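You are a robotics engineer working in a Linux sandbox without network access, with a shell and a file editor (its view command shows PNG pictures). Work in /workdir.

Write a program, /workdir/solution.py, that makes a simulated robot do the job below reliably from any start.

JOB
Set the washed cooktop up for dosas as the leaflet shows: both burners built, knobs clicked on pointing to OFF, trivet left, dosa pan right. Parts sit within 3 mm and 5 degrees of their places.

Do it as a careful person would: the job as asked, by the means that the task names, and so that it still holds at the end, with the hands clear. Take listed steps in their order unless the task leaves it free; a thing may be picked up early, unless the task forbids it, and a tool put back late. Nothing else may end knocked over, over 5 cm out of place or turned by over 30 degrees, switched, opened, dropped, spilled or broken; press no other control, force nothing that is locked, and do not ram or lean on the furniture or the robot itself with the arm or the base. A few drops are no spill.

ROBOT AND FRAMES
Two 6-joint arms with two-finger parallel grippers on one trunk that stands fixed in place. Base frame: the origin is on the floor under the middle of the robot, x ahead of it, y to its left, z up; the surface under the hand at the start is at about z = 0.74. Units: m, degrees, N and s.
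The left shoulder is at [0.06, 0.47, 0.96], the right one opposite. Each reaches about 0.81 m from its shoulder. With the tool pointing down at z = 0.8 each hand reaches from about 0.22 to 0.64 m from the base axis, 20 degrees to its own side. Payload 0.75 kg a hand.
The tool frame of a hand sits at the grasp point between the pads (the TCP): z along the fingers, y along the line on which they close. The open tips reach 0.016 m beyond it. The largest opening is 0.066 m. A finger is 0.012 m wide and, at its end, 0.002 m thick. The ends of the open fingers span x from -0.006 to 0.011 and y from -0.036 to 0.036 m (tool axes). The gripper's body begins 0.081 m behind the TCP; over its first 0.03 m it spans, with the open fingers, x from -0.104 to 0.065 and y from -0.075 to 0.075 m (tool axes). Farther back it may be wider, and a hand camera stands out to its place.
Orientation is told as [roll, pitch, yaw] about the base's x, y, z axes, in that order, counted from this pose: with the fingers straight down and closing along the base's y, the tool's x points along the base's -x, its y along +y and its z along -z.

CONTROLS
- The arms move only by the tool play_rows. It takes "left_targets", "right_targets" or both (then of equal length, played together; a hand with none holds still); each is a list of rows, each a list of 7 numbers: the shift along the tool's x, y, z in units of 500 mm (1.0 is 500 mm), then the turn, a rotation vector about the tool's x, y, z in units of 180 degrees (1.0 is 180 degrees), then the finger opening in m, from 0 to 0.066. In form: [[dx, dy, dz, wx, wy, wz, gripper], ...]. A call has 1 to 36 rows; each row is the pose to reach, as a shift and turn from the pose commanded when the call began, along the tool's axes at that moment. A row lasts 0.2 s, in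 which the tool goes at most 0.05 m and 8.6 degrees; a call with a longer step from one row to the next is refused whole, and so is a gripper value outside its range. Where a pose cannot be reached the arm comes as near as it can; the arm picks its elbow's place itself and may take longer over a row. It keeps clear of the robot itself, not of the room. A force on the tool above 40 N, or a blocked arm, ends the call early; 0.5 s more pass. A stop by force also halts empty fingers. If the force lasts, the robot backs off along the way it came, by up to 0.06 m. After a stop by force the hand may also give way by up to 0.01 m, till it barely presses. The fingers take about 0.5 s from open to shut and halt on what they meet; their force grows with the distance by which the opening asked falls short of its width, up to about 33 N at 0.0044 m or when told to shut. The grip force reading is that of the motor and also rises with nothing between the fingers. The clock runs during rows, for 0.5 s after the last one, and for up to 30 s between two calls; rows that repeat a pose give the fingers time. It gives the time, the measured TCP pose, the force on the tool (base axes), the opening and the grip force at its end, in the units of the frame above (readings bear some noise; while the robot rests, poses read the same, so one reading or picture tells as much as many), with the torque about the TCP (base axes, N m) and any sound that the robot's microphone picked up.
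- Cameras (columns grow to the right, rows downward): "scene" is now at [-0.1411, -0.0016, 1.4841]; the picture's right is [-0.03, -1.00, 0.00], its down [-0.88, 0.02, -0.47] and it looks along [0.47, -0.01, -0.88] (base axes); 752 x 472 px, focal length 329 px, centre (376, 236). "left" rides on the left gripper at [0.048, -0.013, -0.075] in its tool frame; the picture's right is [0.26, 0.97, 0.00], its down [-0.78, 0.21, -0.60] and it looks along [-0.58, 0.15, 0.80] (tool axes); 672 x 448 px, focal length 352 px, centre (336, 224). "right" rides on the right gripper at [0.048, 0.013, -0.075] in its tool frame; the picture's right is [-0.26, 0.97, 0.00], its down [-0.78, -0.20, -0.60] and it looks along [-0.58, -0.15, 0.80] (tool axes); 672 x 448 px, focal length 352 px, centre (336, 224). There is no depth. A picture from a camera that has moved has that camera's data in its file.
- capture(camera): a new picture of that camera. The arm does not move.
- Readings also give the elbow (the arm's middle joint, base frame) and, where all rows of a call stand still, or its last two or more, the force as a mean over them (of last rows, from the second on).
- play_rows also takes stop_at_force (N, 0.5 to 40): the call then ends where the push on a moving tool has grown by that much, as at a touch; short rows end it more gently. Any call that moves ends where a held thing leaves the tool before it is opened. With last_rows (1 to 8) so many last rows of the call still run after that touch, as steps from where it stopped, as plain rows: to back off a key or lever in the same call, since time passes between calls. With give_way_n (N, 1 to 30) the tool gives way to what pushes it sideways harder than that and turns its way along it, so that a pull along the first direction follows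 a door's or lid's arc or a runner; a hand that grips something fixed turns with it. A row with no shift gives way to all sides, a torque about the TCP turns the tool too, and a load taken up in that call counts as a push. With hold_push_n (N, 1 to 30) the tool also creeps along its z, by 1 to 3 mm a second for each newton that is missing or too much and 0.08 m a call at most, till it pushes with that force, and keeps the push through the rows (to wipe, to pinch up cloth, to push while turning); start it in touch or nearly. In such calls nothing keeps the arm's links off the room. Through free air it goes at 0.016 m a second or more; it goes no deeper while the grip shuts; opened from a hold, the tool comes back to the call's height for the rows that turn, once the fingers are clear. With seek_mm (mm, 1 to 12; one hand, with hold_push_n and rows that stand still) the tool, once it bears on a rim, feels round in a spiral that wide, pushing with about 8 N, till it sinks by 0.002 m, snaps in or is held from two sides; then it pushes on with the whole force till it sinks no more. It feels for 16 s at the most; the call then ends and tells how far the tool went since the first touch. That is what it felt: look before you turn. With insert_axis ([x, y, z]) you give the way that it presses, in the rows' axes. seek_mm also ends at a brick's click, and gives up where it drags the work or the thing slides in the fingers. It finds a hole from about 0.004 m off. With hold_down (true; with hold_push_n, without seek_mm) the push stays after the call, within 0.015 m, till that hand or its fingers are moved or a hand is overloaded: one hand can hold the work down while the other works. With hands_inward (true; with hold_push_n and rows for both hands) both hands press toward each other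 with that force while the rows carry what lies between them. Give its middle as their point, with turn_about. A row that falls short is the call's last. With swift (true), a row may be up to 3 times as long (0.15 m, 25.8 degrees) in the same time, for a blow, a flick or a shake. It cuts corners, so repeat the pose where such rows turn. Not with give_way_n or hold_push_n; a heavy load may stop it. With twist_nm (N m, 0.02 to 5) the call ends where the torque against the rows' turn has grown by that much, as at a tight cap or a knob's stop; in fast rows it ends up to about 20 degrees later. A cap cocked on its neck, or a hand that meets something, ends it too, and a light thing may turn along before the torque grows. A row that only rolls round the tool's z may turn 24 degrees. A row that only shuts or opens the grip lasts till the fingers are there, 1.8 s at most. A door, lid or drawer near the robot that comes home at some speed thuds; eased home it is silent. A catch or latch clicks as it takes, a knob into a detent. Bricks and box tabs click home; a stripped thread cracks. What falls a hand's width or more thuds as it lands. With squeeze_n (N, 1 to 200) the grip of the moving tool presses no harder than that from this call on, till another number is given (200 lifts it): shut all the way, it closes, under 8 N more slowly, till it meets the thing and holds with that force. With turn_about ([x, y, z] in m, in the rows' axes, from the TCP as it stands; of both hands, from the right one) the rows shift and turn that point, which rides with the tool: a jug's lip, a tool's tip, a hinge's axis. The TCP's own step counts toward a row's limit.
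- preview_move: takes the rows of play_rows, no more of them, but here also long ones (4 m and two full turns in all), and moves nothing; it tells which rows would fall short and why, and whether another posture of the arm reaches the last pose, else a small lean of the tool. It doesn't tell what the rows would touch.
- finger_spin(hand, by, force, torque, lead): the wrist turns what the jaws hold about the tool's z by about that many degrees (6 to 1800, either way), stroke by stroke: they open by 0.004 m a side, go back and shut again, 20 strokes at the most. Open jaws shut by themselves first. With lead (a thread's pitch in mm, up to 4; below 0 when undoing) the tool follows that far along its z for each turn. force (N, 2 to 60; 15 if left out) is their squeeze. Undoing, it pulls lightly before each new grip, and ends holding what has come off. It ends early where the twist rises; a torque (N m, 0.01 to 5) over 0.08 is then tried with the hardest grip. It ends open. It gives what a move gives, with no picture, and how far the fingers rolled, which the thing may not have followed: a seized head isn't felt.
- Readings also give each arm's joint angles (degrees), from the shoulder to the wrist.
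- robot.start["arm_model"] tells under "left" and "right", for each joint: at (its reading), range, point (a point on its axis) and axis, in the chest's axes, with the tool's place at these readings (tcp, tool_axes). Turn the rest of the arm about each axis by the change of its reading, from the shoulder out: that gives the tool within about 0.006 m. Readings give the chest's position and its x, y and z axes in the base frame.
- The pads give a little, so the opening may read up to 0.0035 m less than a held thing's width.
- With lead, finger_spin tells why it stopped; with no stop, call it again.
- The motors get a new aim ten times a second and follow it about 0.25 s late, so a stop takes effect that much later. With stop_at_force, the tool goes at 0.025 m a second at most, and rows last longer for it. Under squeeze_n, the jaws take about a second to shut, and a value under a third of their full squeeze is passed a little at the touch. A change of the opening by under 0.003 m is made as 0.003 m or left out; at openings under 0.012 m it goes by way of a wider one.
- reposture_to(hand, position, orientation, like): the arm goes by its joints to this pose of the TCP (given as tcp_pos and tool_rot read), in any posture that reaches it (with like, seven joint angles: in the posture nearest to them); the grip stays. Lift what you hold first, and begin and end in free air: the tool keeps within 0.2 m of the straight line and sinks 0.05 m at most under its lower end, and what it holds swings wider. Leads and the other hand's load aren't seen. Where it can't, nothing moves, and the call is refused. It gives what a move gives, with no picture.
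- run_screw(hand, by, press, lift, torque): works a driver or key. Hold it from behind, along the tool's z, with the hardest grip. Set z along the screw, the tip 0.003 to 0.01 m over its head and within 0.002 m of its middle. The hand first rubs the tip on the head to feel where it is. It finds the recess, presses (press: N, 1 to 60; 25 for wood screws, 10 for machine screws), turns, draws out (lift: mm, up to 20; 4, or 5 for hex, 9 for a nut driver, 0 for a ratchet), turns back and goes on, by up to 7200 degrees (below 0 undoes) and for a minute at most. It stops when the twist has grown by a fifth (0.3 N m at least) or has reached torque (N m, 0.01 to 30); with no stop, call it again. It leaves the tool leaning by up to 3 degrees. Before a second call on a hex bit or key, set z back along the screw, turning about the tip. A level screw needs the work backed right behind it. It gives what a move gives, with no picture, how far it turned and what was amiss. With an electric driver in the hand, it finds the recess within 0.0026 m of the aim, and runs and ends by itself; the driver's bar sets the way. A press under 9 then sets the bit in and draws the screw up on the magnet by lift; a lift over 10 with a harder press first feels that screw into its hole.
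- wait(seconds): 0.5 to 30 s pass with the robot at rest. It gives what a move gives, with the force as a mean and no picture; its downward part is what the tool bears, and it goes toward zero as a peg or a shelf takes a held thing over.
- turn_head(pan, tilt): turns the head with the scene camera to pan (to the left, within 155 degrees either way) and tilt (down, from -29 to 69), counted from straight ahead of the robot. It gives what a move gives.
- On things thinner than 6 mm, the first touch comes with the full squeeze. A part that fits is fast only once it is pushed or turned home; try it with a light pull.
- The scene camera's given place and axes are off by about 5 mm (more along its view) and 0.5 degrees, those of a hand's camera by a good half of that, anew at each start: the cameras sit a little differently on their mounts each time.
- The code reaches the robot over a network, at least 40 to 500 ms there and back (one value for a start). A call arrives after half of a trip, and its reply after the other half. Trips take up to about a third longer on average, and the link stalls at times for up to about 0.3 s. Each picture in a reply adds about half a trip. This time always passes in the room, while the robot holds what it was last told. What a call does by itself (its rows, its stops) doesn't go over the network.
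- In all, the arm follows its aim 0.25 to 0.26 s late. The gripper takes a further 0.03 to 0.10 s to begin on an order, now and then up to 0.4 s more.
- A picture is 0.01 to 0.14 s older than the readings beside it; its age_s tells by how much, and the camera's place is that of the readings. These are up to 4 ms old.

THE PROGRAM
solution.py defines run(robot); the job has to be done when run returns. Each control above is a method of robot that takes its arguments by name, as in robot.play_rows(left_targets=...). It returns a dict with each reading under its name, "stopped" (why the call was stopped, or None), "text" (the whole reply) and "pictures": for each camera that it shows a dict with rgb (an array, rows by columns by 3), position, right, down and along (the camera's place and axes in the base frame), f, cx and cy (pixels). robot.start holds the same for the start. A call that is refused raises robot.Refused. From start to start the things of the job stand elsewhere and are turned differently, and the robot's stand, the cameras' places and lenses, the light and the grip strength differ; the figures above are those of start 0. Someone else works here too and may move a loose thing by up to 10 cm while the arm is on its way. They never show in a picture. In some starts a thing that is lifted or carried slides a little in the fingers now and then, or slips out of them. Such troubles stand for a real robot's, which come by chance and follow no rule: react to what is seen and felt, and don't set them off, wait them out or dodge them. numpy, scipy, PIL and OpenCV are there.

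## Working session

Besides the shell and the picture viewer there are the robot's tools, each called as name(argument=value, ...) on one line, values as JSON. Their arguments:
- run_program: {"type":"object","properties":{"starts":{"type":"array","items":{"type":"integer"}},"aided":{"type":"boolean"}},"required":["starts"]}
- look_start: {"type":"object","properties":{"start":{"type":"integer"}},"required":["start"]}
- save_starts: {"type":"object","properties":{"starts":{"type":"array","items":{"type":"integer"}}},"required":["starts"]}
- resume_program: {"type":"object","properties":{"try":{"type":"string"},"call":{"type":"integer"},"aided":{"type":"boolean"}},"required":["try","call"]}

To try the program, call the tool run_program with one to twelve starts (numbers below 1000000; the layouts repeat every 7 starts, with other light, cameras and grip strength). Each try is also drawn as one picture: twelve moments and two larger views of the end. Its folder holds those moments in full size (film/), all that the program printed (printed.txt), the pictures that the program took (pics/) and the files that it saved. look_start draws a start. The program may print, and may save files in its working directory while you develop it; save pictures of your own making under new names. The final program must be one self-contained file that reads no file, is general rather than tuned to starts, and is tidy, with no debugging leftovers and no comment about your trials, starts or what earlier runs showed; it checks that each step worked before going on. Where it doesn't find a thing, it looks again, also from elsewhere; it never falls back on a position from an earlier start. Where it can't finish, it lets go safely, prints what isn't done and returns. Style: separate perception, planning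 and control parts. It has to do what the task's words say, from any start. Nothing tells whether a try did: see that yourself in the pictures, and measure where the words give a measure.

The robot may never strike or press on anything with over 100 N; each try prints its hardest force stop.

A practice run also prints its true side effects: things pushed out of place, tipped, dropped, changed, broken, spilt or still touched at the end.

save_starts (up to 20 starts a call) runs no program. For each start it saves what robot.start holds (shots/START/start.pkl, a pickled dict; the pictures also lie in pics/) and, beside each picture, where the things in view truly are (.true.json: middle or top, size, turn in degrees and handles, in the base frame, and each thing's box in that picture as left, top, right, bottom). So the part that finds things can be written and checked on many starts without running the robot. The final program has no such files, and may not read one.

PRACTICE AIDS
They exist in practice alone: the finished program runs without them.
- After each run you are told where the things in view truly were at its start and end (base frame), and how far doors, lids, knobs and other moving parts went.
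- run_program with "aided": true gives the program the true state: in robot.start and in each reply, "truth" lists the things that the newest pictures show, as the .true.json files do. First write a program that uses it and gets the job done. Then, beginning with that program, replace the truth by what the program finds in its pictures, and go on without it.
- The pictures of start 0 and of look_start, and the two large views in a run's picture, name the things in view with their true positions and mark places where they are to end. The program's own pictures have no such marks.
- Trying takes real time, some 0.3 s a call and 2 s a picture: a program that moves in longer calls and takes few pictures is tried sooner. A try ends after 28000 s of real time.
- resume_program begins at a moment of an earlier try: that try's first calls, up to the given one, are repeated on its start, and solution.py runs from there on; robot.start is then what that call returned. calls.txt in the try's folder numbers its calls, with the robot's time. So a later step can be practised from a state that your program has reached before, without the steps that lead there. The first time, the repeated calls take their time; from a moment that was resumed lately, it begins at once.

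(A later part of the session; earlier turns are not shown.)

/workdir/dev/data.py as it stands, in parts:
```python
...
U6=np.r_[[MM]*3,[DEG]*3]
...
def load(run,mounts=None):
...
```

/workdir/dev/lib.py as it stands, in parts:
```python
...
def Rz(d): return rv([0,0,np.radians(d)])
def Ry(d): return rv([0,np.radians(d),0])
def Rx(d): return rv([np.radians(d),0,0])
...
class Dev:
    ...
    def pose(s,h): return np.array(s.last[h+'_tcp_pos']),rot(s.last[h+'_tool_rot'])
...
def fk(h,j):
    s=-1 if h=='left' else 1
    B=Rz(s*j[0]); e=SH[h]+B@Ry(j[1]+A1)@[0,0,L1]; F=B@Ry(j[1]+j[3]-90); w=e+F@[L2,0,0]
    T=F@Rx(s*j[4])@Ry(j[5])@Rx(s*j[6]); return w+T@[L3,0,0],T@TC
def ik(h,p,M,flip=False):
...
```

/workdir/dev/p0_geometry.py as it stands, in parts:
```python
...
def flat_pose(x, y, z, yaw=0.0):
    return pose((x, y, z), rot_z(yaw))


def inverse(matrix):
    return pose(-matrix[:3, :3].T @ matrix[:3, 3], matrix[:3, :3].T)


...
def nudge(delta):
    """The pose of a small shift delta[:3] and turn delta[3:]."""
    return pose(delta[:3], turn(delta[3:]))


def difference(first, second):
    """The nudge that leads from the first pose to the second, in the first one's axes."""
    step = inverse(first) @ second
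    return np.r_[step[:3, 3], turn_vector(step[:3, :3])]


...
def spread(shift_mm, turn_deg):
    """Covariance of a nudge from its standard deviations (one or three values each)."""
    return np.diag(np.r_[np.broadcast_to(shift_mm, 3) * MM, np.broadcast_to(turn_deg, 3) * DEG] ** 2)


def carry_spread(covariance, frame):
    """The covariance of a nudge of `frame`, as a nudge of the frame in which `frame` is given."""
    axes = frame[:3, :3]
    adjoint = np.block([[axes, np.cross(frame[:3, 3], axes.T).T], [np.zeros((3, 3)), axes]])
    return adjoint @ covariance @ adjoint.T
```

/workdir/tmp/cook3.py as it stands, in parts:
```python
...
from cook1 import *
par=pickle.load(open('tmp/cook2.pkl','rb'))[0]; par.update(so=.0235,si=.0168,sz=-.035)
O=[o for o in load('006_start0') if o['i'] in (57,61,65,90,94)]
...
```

View /workdir/tmp/a.png

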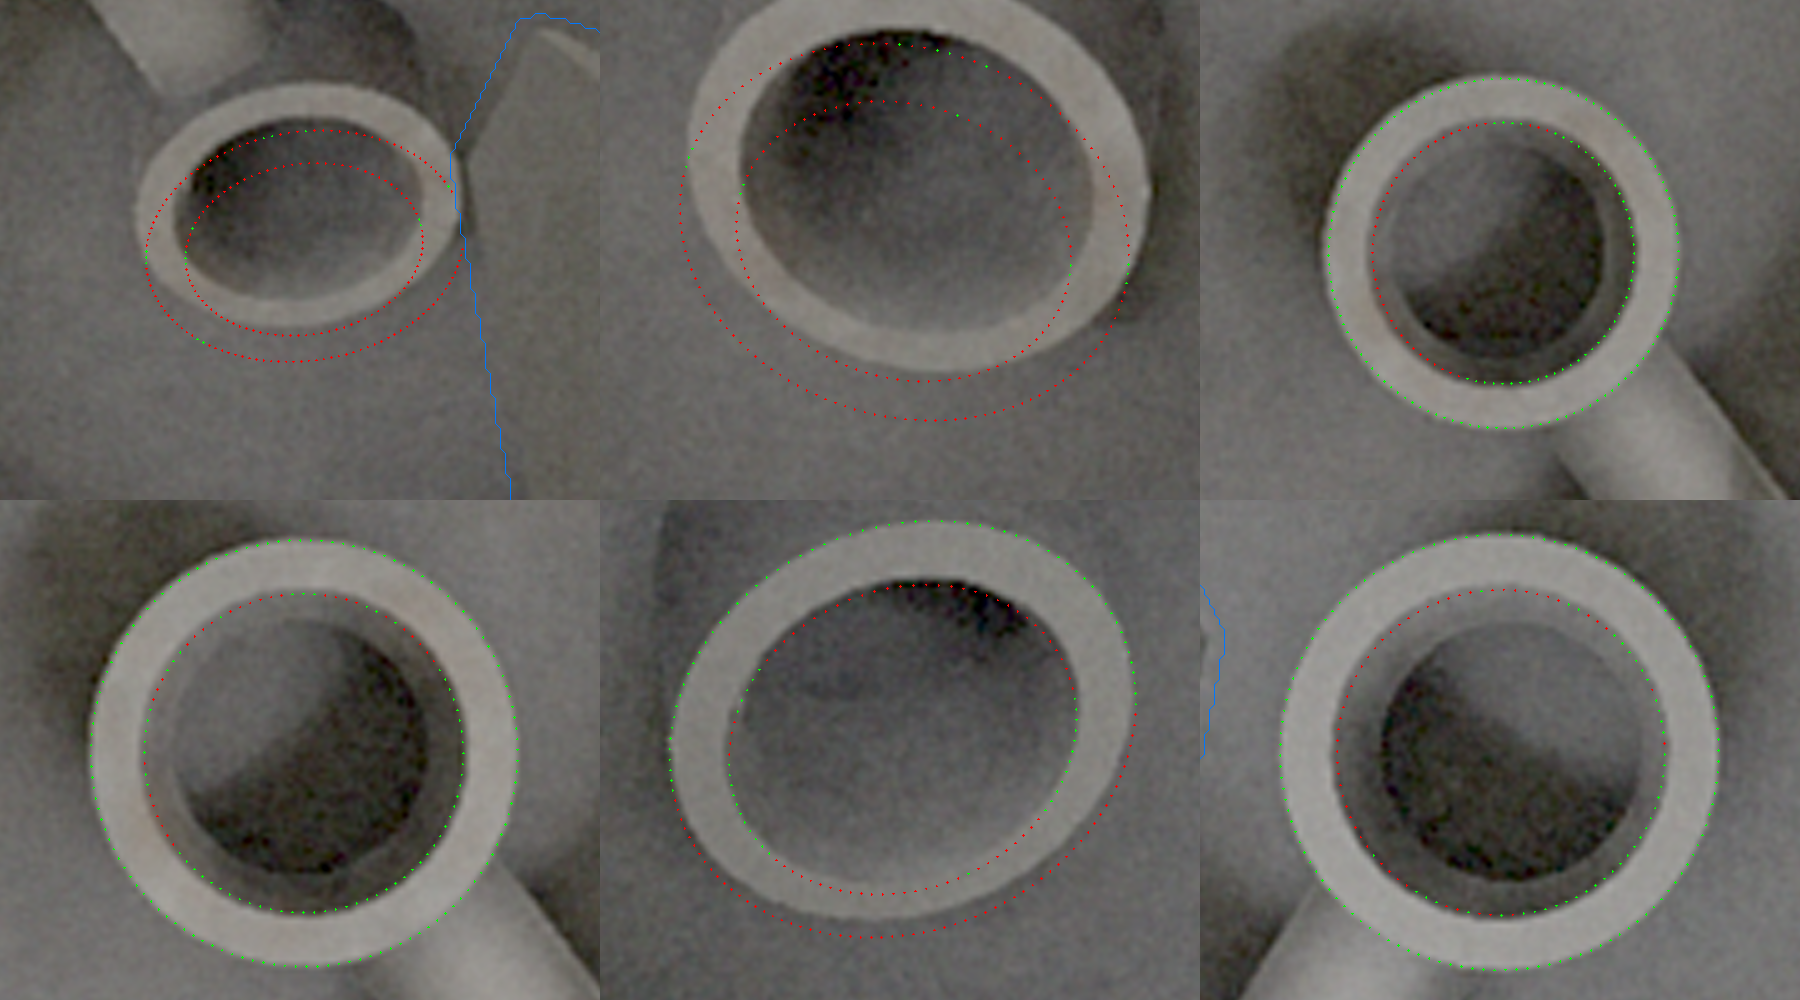

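```bash
cd /workdir; sed -i 's/par.update(so=.0235,si=.0168,sz=-.035)/par.update(so=.0245,si=.0185,sz=-.046)/; s/^for run in.*/for run in ():/' tmp/cook3.py; python3 tmp/cook3.py | tail -n +7 | head -3
cat > tmp/err2.py <<'EOF'
import sys; sys.path.insert(0,'dev')
from data import *
import lib
from scipy.optimize import least_squares
par,O=pickle.load(open('tmp/cook3.pkl','rb'))
def feats(h,j):
    # horizontal levers
    s=-1 if h=='left' else 1
    a2=np.radians(j[1]+lib.A1); fp=np.radians(j[1]+j[3]-90)
    B=lib.Rz(s*j[0]); F=B@lib.Ry(j[1]+j[3]-90); T=F@lib.Rx(s*j[4])@lib.Ry(j[5]); tz=T[:,0]; u=B[:,0]
    ax6=T[:,1]; g6=np.cross(tz,[0,0,-1])@ax6; g5=np.cross(tz,[0,0,-1])@F[:,0]*s
    return np.sin(a2),np.cos(fp),tz@u,g5,g6
for run in ('007_start0','007_start8'):
    G=[o for o in O if o['run']==run and o['fit'].support>.7]
    for o in G:
        j=np.array(o['r'][o['h']+'_joint angles']); 
        js=[lib.ik(o['h'],o['read'][:3,3],o['read'][:3,:3],fl) for fl in (0,1)]; o['j']=min(js,key=lambda q:np.abs(q-j).sum())
    def res(x,mode):
        W=flat_pose(*x[:4]); r=[]
        for o in G:
            h=o['h']; y=x[4:22] if h=='left' else x[22:40]; j=o['j'].copy(); f=feats(h,j)
            j[[0,1,3,4,5,6]]+=y[:6]
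            if mode>0: j[1]+=y[6]*(.306*f[0]*1.0+.3*f[1]*.6+.2*f[2]*.25)/.4; j[3]+=y[7]*(.3*f[1]*.6+.2*f[2]*.25)/.2; j[5]+=y[8]*f[4]; j[4]+=y[9]*f[3]
            p,M=lib.fk(h,j); T=pose(p,M)@nudge(y[12:18]*U6)
            d=difference(inverse(T@o['mount'])@W,o['pose']); 
            C=o['fit'].covariance+carry_spread(spread(.2,.05),inverse(W)@T); r.append(np.linalg.solve(np.linalg.cholesky(C),d))
            o['d']=difference(T,W@inverse(o['pose'])@inverse(o['mount']))/U6
        pri=np.tile(np.r_[[2]*6,[1.5]*6,[1,1,1,.3,.3,.3]],2)
        return np.r_[np.concatenate(r),x[4:]/pri]
    for mode in (0,1):
        s=least_squares(res,np.r_[.6015,-.05,.81,0,np.zeros(36)],args=(mode,),loss='soft_l1',x_scale=np.r_[[.001]*3,[.1]*37]); res(s.x,mode)
        print(run,mode,len(G),'cost %.0f'%s.cost,s.x[:3]*1000,s.x[3],'rms',np.sqrt(np.mean([o['d']**2 for o in G],0))); print(s.x[4:22]); print(s.x[22:])
EOF
python3 tmp/err2.py
```

```text
sup 0.96 rw=86.50(0.01) dx=-171.85(0.02) rd=27.45(0.01) hd=1.95(0.04) ox=38.35(0.01) lh=5.62(0.00) lw=14.40(0.01) lz=0.21(0.03) hx=-0.01(0.01) hy=47.64(0.02) lx=-12.43(0.01) ly=-46.60(0.02) so=24.91(0.01) si=19.13(0.01) sz=-44.37(0.01) xf=-212.31(0.03) xb=130.49(0.05) yw=279.81(0.03) pr=2.79(0.02)
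[0.96 0.92 0.95 0.9  0.95 0.95 0.96 0.95 0.96 0.95 0.96 0.95 0.96 0.96 0.95 0.95 0.95 0.95 0.95 0.96 0.95 0.95 0.95 0.95 0.95 0.95 0.95 0.96 0.94 0.96 0.95 0.91 0.87 0.97 0.91 0.95 0.97 0.96 0.95
 0.94 0.97 0.94 0.96 0.95 0.96 0.96 0.96 0.96 0.96 0.95 0.96 0.96 0.96 0.96 0.96 0.96 0.96 0.96 0.96 0.96 0.96 0.96 0.96 0.96 0.95 0.94 0.95 0.96 0.95 0.9  0.96 0.91 0.95 0.96 0.94 0.93 0.96 0.95
007_start0 0 75 cost 405 [602.86 -49.13 826.84] -0.05172528855615887 rms [0.59 1.15 0.57 0.16 0.12 0.08]
[-1.23 -0.81  0.7   0.95 -2.82  0.99  0.    0.   -0.    0.   -0.    0.    1.1  -0.93  4.83  0.09  0.01 -0.02]
[-0.76  0.3  -1.12 -0.02 -1.14 -2.09 -0.    0.   -0.    0.   -0.   -0.    0.93 -0.2   5.19 -0.18  0.03 -0.03]
007_start0 1 75 cost 372 [602.19 -47.77 833.61] 0.039658776758555184 rms [0.56 1.16 0.48 0.17 0.12 0.08]
[-1.27 -2.26  0.82  0.95 -2.39  1.03  0.96 -0.09 -0.58  0.84 -0.   -0.    1.04 -1.02  2.02  0.08  0.03 -0.02]
[-0.63 -1.23  0.51 -0.02 -0.35 -2.06  1.59 -2.63  0.18  0.08 -0.   -0.    1.02 -0.09  2.7  -0.17  0.02 -0.03]
007_start8 0 74 cost 373 [593.03 -51.61 821.71] -0.47453330425006524 rms [0.51 1.07 0.56 0.1  0.16 0.12]
[ 0.02 -0.02  0.6  -1.57 -1.09 -0.61 -0.    0.    0.   -0.    0.    0.    1.5   0.05  6.12  0.14 -0.02  0.01]
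[-1.48  0.68 -0.61  0.76  1.29 -5.03 -0.   -0.   -0.    0.    0.    0.    2.05 -0.08  5.49 -0.19 -0.02 -0.04]
007_start8 1 74 cost 339 [592.06 -49.87 829.9 ] -0.36375608843066964 rms [0.48 1.07 0.49 0.1  0.14 0.12]
[-0.03 -1.89  1.8  -1.56 -0.52 -0.57  1.15 -1.2  -0.17  0.92  0.    0.    1.41  0.    3.66  0.13 -0.    0.01]
[-1.3  -1.04  0.81  0.78  2.19 -4.96  1.68 -2.38 -0.07  0.18 -0.   -0.    2.09  0.02  2.44 -0.16 -0.03 -0.04]
```

```bash
cd /workdir; ls; ls dev tmp runs shots; cat dev/p0_geometry.py
```

```text
dev
pics
runs
shots
solution.py
start0
tmp
dev:
__pycache__
data.py
lib.py
mont.py
p0_geometry.py
p1_edges.py
p2_gripper.py
viz.py

runs:
002_start6
003_start0
004_start0
005_start0
006_start0
007_start0
007_start8

shots:
0
1
10
11
12
13
2
3
4
5
6
7
8
9

tmp:
a.png
b.png
c.png
cook0.py
cook1.py
cook2.pkl
cook2.py
cook3.pkl
cook3.py
cook4.py
err1.py
err2.py
fing0.py
fing1.py
rect.py
from dataclasses import dataclass, field

import cv2
import numpy as np
from scipy.spatial.transform import Rotation

# ======================================================================================
# Geometry: poses are 4 x 4 matrices, lengths are in m, named angles in degrees.
# ======================================================================================

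MM = 0.001
DEG = np.pi / 180
UP = np.array([0.0, 0.0, 1.0])
FINGERS_DOWN = np.diag([-1.0, 1.0, -1.0])


def turn(vector):
    return cv2.Rodrigues(np.asarray(vector, float))[0]


def turn_vector(matrix):
    return Rotation.from_matrix(matrix).as_rotvec()


def rot_x(angle):
    return turn([angle * DEG, 0, 0])


def rot_y(angle):
    return turn([0, angle * DEG, 0])


def rot_z(angle):
    return turn([0, 0, angle * DEG])


def pose(position=(0, 0, 0), rotation=None):
    matrix = np.eye(4)
    matrix[:3, 3] = position
    if rotation is not None:
        matrix[:3, :3] = rotation
    return matrix


def flat_pose(x, y, z, yaw=0.0):
    return pose((x, y, z), rot_z(yaw))


def inverse(matrix):
    return pose(-matrix[:3, :3].T @ matrix[:3, 3], matrix[:3, :3].T)


def apply(matrix, points):
    return np.asarray(points) @ matrix[:3, :3].T + matrix[:3, 3]


def shifted(matrix, shift):
    return pose(matrix[:3, 3] + shift, matrix[:3, :3])


def nudge(delta):
    """The pose of a small shift delta[:3] and turn delta[3:]."""
    return pose(delta[:3], turn(delta[3:]))


def difference(first, second):
    """The nudge that leads from the first pose to the second, in the first one's axes."""
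    step = inverse(first) @ second
    return np.r_[step[:3, 3], turn_vector(step[:3, :3])]


def yaw_of(matrix):
    return np.arctan2(matrix[1, 0] - matrix[0, 1], matrix[0, 0] + matrix[1, 1]) / DEG


def lean_of(matrix):
    return np.arccos(np.clip(matrix[2, 2], -1, 1)) / DEG


def wrap(angle, period=360.0):
    return (angle + period / 2) % period - period / 2


def norm(vector):
    return float(np.linalg.norm(vector))


def unit(vectors):
    return vectors / np.maximum(np.linalg.norm(vectors, axis=-1, keepdims=True), 1e-12)


def spread(shift_mm, turn_deg):
    """Covariance of a nudge from its standard deviations (one or three values each)."""
    return np.diag(np.r_[np.broadcast_to(shift_mm, 3) * MM, np.broadcast_to(turn_deg, 3) * DEG] ** 2)


def carry_spread(covariance, frame):
    """The covariance of a nudge of `frame`, as a nudge of the frame in which `frame` is given."""
    axes = frame[:3, :3]
    adjoint = np.block([[axes, np.cross(frame[:3, 3], axes.T).T], [np.zeros((3, 3)), axes]])
    return adjoint @ covariance @ adjoint.T
```

```bash
cd /workdir; cat dev/p1_edges.py; cat dev/p2_gripper.py
```

```text
from p0_geometry import *  #dev

# ======================================================================================
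# Perception 1: fitting the outline of a known shape to the edges in a picture.
# ======================================================================================

GREY, YELLOW = 0, 1
DIRECTIONS = 16


@dataclass
class Outline:
    """Edge points of a shape. `sign` is +1 where the picture is brighter on the `out` side,
    -1 where it is darker there and 0 where it may be either."""
    points: np.ndarray
    tangent: np.ndarray
    out: np.ndarray
    sign: np.ndarray
    channel: np.ndarray
    weight: np.ndarray

    @staticmethod
    def of(points, tangent, out, sign, channel=GREY, weight=1.0):
        count = len(points)
        return Outline(points, np.broadcast_to(tangent, (count, 3)), np.broadcast_to(out, (count, 3)),
                       np.full(count, sign), np.full(count, channel), np.full(count, weight))

    @staticmethod
    def join(outlines):
        return Outline(*(np.concatenate(column) for column in zip(*(vars(o).values() for o in outlines))))

    def __getitem__(self, keep):
        return Outline(*(column[keep] for column in vars(self).values()))

    def __len__(self):
        return len(self.points)

    def moved(self, frame):
        axes = frame[:3, :3].T
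        return Outline(apply(frame, self.points), self.tangent @ axes, self.out @ axes,
                       self.sign, self.channel, self.weight)


class Picture:
    """A camera picture; `blocked` marks the pixels that the robot itself covers."""

    def __init__(self, data):
        self.rgb = np.asarray(data["rgb"])
        self.focal = float(data["f"])
        self.centre = np.array([data["cx"] - 0.5, data["cy"] - 0.5])
        left, _, right = np.linalg.svd(np.array([data["right"], data["down"], data["along"]], float).T)
        self.camera = pose(data["position"], left @ right)
        self.height, self.width = self.rgb.shape[:2]
        self.blocked = np.zeros((self.height, self.width), np.uint8)
        colour = self.rgb.astype(np.float32)
        grey = cv2.GaussianBlur(colour @ np.float32([0.33, 0.45, 0.22]), (0, 0), 0.7)
        self.white = float(np.percentile(grey[::4, ::4], 90))
        smooth = cv2.GaussianBlur(colour, (0, 0), 0.9)
        yellow = 200 * (smooth[..., 0] - smooth[..., 2]) / (smooth[..., 0] + smooth[..., 2] + 40)
        self.channels = [grey * np.float32(200 / self.white), yellow]
        self.scales = [cv2.GaussianBlur(self.channels[GREY], (0, 0), 2) * 0.035 + 1.2, np.full_like(yellow, 5.0)]
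        self._maps = {}

    def project(self, points):
        """Pixels of points that are given in the camera's frame."""
        return self.centre + self.focal * points[..., :2] / np.maximum(points[..., 2:], 1e-3)

    def rays(self, pixels):
        plane = (np.asarray(pixels, float) - self.centre) / self.focal
        return np.concatenate([plane, np.ones_like(plane[..., :1])], -1)

    def sample(self, image, pixels):
        flat = np.float32(pixels).reshape(len(pixels), -1, 2)
        values = cv2.remap(image, flat[..., 0], flat[..., 1], cv2.INTER_LINEAR, borderMode=cv2.BORDER_REPLICATE)
        return values.reshape(pixels.shape[:-1])

    def shows(self, pixels, mask=None, border=3):
        column, row = np.rint(np.clip(pixels, -1, 9999)).astype(int).T
        inside = (column >= border) & (column < self.width - border) & (row >= border) & (row < self.height - border)
        mask = self.blocked if mask is None else mask
        return inside & (mask[np.clip(row, 0, self.height - 1), np.clip(column, 0, self.width - 1)] == 0)

    def edge_maps(self, channel, radius):
        """For each direction, how well an edge that faces that way shows within `radius` pixels;
        the second half of the stack is for edges of either sign."""
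        if (channel, 0) not in self._maps:
            image = cv2.GaussianBlur(self.channels[channel], (0, 0), 0.7)
            across, down = (cv2.Sobel(image, cv2.CV_32F, *axis, scale=1 / 8) for axis in ((1, 0), (0, 1)))
            size = np.hypot(across, down) + 1e-6
            strength = size ** 2 / (size ** 2 + self.scales[channel] ** 2)
            maps = []
            for angle in np.arange(DIRECTIONS) * 2 * np.pi / DIRECTIONS:
                facing = (across * np.float32(np.cos(angle)) + down * np.float32(np.sin(angle))) / size
                maps.append(np.uint8(255 * strength * np.clip((facing - 0.82) / 0.14, 0, 1)))
            half = DIRECTIONS // 2
            self._maps[channel, 0] = maps + [np.maximum(maps[i], maps[i + half]) for i in range(half)]
        if (channel, radius) not in self._maps:
            kernel = cv2.getStructuringElement(cv2.MORPH_ELLIPSE, (2 * radius + 1,) * 2)
            self._maps[channel, radius] = np.array([cv2.dilate(m, kernel) for m in self._maps[channel, 0]])
        return self._maps[channel, radius]


@dataclass
class Fit:
    """A shape's pose in the camera's frame, with the share of its outline that was found there."""
    pose: np.ndarray
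    covariance: np.ndarray
    support: float = 0.0
    length: float = 0.0
    surprise: float = 0.0

    @property
    def merit(self):
        return self.support - 0.004 * self.surprise ** 2


class Trace:
    """An outline as it falls on the picture: pixels, normals, and their change with a nudge."""

    def __init__(self, picture, outline, placed, mask, step=2.5):
        points = apply(placed, outline.points)
        pixels = picture.project(points)
        keep = (points[:, 2] > 0.02) & picture.shows(pixels, mask)
        outline, points, pixels = outline[keep], points[keep], pixels[keep]
        depth = points[:, 2]
        slope = np.zeros((len(points), 2, 3))
        slope[:, 0, 0] = slope[:, 1, 1] = 1
        slope[:, :, 2] = -points[:, :2] / depth[:, None]
        slope = (slope * (picture.focal / depth)[:, None, None]) @ placed[:3, :3]
        along = np.einsum("nij,nj->ni", slope, outline.tangent)
        normal = unit(np.c_[along[:, 1], -along[:, 0]])
        normal *= np.where(np.einsum("ni,nij,nj->n", normal, slope, outline.out) < 0, -1, 1)[:, None]
        self.outline, self.pixels, self.normal = outline, pixels, normal
        self.weight = outline.weight * np.minimum(np.linalg.norm(along, axis=1) / step, 1.0)
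        self.motion = np.concatenate([slope, np.cross(outline.points[:, None], slope)], axis=2)
        self.across = np.einsum("ni,nij->nj", normal, self.motion)


def nearest_edges(picture, trace, reach):
    """For each point: the offset along its normal to the likeliest edge, and how clear that edge is."""
    offsets = np.arange(-np.ceil(reach) - 2, np.ceil(reach) + 2.1, 0.5)
    along = trace.normal[:, ::-1] * [1, -1]
    pixels = (trace.pixels[:, None, None] + offsets[None, :, None, None] * trace.normal[:, None, None]
              + np.array([-1.2, 0, 1.2])[None, None, :, None] * along[:, None, None])
    slope = np.zeros((len(pixels), len(offsets) - 2))
    for channel in np.unique(trace.outline.channel):
        these = trace.outline.channel == channel
        profile = picture.sample(picture.channels[channel], pixels[these]).mean(2)
        scale = picture.sample(picture.scales[channel], trace.pixels[these][:, None])
        slope[these] = (profile[:, 2:] - profile[:, :-2]) / scale
    sign = trace.outline.sign[:, None]
    slope = np.where(sign == 0, np.abs(slope), np.maximum(slope * sign, 0))
    slope = cv2.GaussianBlur(slope, (5, 1), 0.9)
    before, middle, after = slope[:, :-2], slope[:, 1:-1], slope[:, 2:]
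    place = offsets[2:-2] + 0.25 * (after - before) / np.maximum(2 * middle - before - after, 1e-6)
    clear = np.where((middle >= before) & (middle > after), middle ** 2 / (middle ** 2 + 1), 0)
    best = np.argmax(clear * middle ** 0.25 * np.exp(-(place / reach) ** 2), axis=1)
    rows = np.arange(len(best))
    return np.clip(place[rows, best], -2 * reach, 2 * reach), clear[rows, best]


def refine(picture, shape, start, expected, covariance, mask=None, reaches=(6, 4, 3, 2, 1.5, 1.5)):
    """Pulls the shape's outline from `start` onto the picture's edges, held by what was expected."""
    placed, stiffness = start, np.linalg.inv(covariance)
    for reach in reaches:
        trace = Trace(picture, shape.outline(inverse(placed)[:3, 3]), placed, mask)
        if len(trace.pixels) < 8:
            return Fit(expected, covariance)
        offset, clear = nearest_edges(picture, trace, reach)
        gone, step = difference(expected, placed), np.zeros(6)
        for _ in range(4):
            miss = offset - trace.across @ step
            weight = trace.weight * clear / (1 + (miss / (0.4 * reach)) ** 2) ** 2 / (0.5 * reach) ** 2
            information = (trace.across.T * weight) @ trace.across + stiffness
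            step = np.linalg.solve(information, (trace.across.T * weight) @ offset - stiffness @ gone)
        placed = placed @ nudge(step)
    found = np.minimum(1.6 * clear, 1) * np.exp(-(miss / 1.2) ** 2)
    gone = difference(expected, placed)
    length = float(trace.weight.sum())
    return Fit(placed, np.linalg.inv(information), float(found @ trace.weight) / (length + 5), length,
               float(np.sqrt(gone @ stiffness @ gone)))


def edge_score(picture, trace, pixels, radius):
    """How well the trace's points lie on edges, for each set of pixels in `pixels`."""
    sign = trace.outline.sign
    facing = trace.normal * np.where(sign < 0, -1, 1)[:, None]
    layer = np.rint(np.arctan2(facing[:, 1], facing[:, 0]) * DIRECTIONS / (2 * np.pi)).astype(int) % DIRECTIONS
    layer = np.where(sign == 0, DIRECTIONS + layer % (DIRECTIONS // 2), layer)
    column = np.clip(np.rint(pixels[..., 0]).astype(np.int32), 0, picture.width - 1)
    row = np.clip(np.rint(pixels[..., 1]).astype(np.int32), 0, picture.height - 1)
    score = np.zeros(len(pixels))
    for channel in np.unique(trace.outline.channel):
        these = trace.outline.channel == channel
        score += picture.edge_maps(channel, radius)[layer[these], row[:, these], column[:, these]] @ trace.weight[these]
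    return score / (255 * trace.weight.sum())


def guesses(picture, shape, expected, covariance, mask, count):
    """The poses within the expected spread at which the outline matches best, on a coarse grid."""
    trace = Trace(picture, shape.outline(inverse(expected)[:3, 3]), expected, mask)
    if len(trace.pixels) < 8:
        return [], 0
    few = np.linspace(0, len(trace.pixels) - 1, min(len(trace.pixels), 160)).astype(int)
    for name in ("outline", "pixels", "normal", "weight", "motion", "across"):
        setattr(trace, name, getattr(trace, name)[few])
    root = np.linalg.cholesky(covariance)
    share = np.sqrt(trace.weight / trace.weight.sum())[:, None]
    _, sizes, axes = np.linalg.svd(share * trace.across @ root, full_matrices=False)
    for radius in (2, 3, 4, 6, 8, 11):
        halves = np.floor(2.6 * sizes / radius + 0.4).astype(int)
        if np.prod(2.0 * halves + 1) < 16000:
            break
    grid = np.stack(np.meshgrid(*(np.arange(-h, h + 1) * radius / max(s, 1e-9) for h, s in zip(halves, sizes))), -1)
    grid = grid.reshape(-1, 6)
    grid = grid[np.linalg.norm(grid, axis=1) < 3.3]
    deltas = grid @ axes @ root.T
    pixels = np.float32(trace.pixels) + (np.float32(deltas) @ np.float32(trace.motion).reshape(-1, 6).T
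                                         ).reshape(len(grid), -1, 2)
    score = edge_score(picture, trace, pixels, radius) - 0.006 * (grid ** 2).sum(1)
    best = []
    for _ in range(count):
        index = np.argmax(score)
        if np.isfinite(score[index]):
            best.append(expected @ nudge(deltas[index]))
        score[np.linalg.norm((grid - grid[index]) * sizes, axis=1) < 1.8 * radius] = -np.inf
    return best, radius


def locate(picture, shape, expected, covariance, mask=None, count=4):
    """Finds the shape near its expected pose (camera frame); `covariance` is in the shape's axes."""
    starts, radius = guesses(picture, shape, expected, covariance, mask, count)
    reaches = [r for r in (14, 10, 7, 5, 3.5) if r <= 1.8 * radius] + [2.5, 2, 1.5, 1.5]
    fits = [refine(picture, shape, start, expected, covariance, mask, reaches) for start in starts]
    return max(fits, key=lambda fit: fit.merit, default=Fit(expected, covariance))


def circle(radius, height, sign, channel=GREY, weight=1.0, step=1.2 * MM, centre=(0, 0), arc=(0, 360)):
    count = int(np.clip(radius * (arc[1] - arc[0]) * DEG / step, 12, 300))
    angle = (arc[0] + (np.arange(count) + 0.5) * (arc[1] - arc[0]) / count) * DEG
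    out = np.c_[np.cos(angle), np.sin(angle), 0 * angle]
    tangent = np.cross(UP, out) * radius * (arc[1] - arc[0]) * DEG / count
    return Outline.of(out * radius + [*centre, height], tangent, out, sign, channel, weight)


def segment(first, last, out, sign, channel=GREY, weight=1.0, step=1.2 * MM, trim=0.6 * MM):
    first, last = np.asarray(first, float), np.asarray(last, float)
    length, along = norm(last - first) - 2 * trim, unit(last - first)
    count = max(1, int(round(length / step)))
    points = first + (trim + (np.arange(count)[:, None] + 0.5) * length / count) * along
    return Outline.of(points, along * length / count, out, sign, channel, weight)


def polygon(corners, sign, **options):
    """The sides of a level polygon whose corners run counter-clockwise."""
    corners = np.asarray(corners, float)
    return Outline.join([segment(a, b, np.cross(b - a, UP), sign, **options)
                         for a, b in zip(corners, np.roll(corners, -1, 0))])


def rectangle(x0, x1, y0, y1, height, sign, **options):
    return polygon([(x0, y0, height), (x1, y0, height), (x1, y1, height), (x0, y1, height)], sign, **options)


def flanks(lower, upper, eye, sign, channel=GREY, weight=1.0, centre=(0, 0)):
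    """The two silhouette lines of an upright cone between two (radius, height) pairs."""
    slope = (lower[0] - upper[0]) / (upper[1] - lower[1])
    towards = eye[:2] - centre
    cosine = (lower[0] + slope * (lower[1] - eye[2])) / max(norm(towards), 1e-6)
    lines = []
    for side in (-1, 1) if abs(cosine) < 0.98 else ():
        angle = np.arctan2(towards[1], towards[0]) + side * np.arccos(cosine)
        out = np.array([np.cos(angle), np.sin(angle), 0])
        ends = [out * radius + [*centre, height] for radius, height in (lower, upper)]
        lines.append(segment(*ends, out + slope * UP, sign, channel, weight, step=MM))
    return lines
from p1_edges import *  #dev

SIDES = {"left": 1, "right": -1}
MOUNT_SPREAD = spread((2.0, 2.0, 4.5), 0.3)


def nominal_mount(side):
    """The hand camera's pose in the tool frame, as built."""
    axes = Rotation.from_euler("ZYZ", [165.167 * side, 36.6, -90], degrees=True).as_matrix()
    return pose((0.0484, -0.0127 * side, -0.0744), axes)


def paint_hull(mask, picture, points):
    """Marks the convex hull of points that are given in the camera's frame."""
    pixels = np.clip(picture.project(np.c_[points[:, :2], np.maximum(points[:, 2], 0.004)]), -3e4, 3e4)
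    cv2.fillConvexPoly(mask, cv2.convexHull(np.int32(np.rint(pixels))), 1)


def widened(mask, radius):
    return cv2.dilate(mask, cv2.getStructuringElement(cv2.MORPH_ELLIPSE, (2 * radius + 1,) * 2))


class Fingers:
    """Both fingers in the tool frame. Their points are (x, outward from the pad, z) in mm."""
    TIP = ((9.0, -0.25, 16), (-0.6, -0.25, 16))
    FRONT = ((-0.6, -0.25, 16), (-21.05, 5.5, -40))
    RIDGE = ((8.97, 2.54, 16), (16.4, 18.5, -20.8))
    BLADE = TIP + (RIDGE[0], (20.3, 26.8, -40), (21, 4, -40), (-30, 8, -64), (-25, 27, -50))
    KNUCKLE = tuple((x, y, z) for y in (4, 25) for x, z in
                    ((21, -40), (27, -43.5), (30, -50), (28, -57), (21, -62), (8, -72), (-25, -66)))

    def __init__(self, gap):
        self.gap = gap

    def points(self, corners, side):
        return (np.array(corners) * MM + [0, self.gap / 2, 0]) * [1, side, 1]

    def outline(self, eye):
        lines = []
        for side in (-1, 1):
            lines.append(segment(*self.points(self.RIDGE, side), (0.5, side, 0.5), 1))
            if side * eye[1] < self.gap / 2 - 4 * MM:
                lines.append(segment(*self.points(self.TIP, side), UP, 1, weight=3.0, step=0.6 * MM))
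                lines.append(segment(*self.points(self.FRONT, side), (-1, 0, 0), 1))
        return Outline.join(lines)

    def cover(self, picture, placed):
        mask = np.zeros_like(picture.blocked)
        for side in (-1, 1):
            for corners in (self.BLADE, self.KNUCKLE):
                paint_hull(mask, picture, apply(placed, self.points(corners, side)))
        return mask
```

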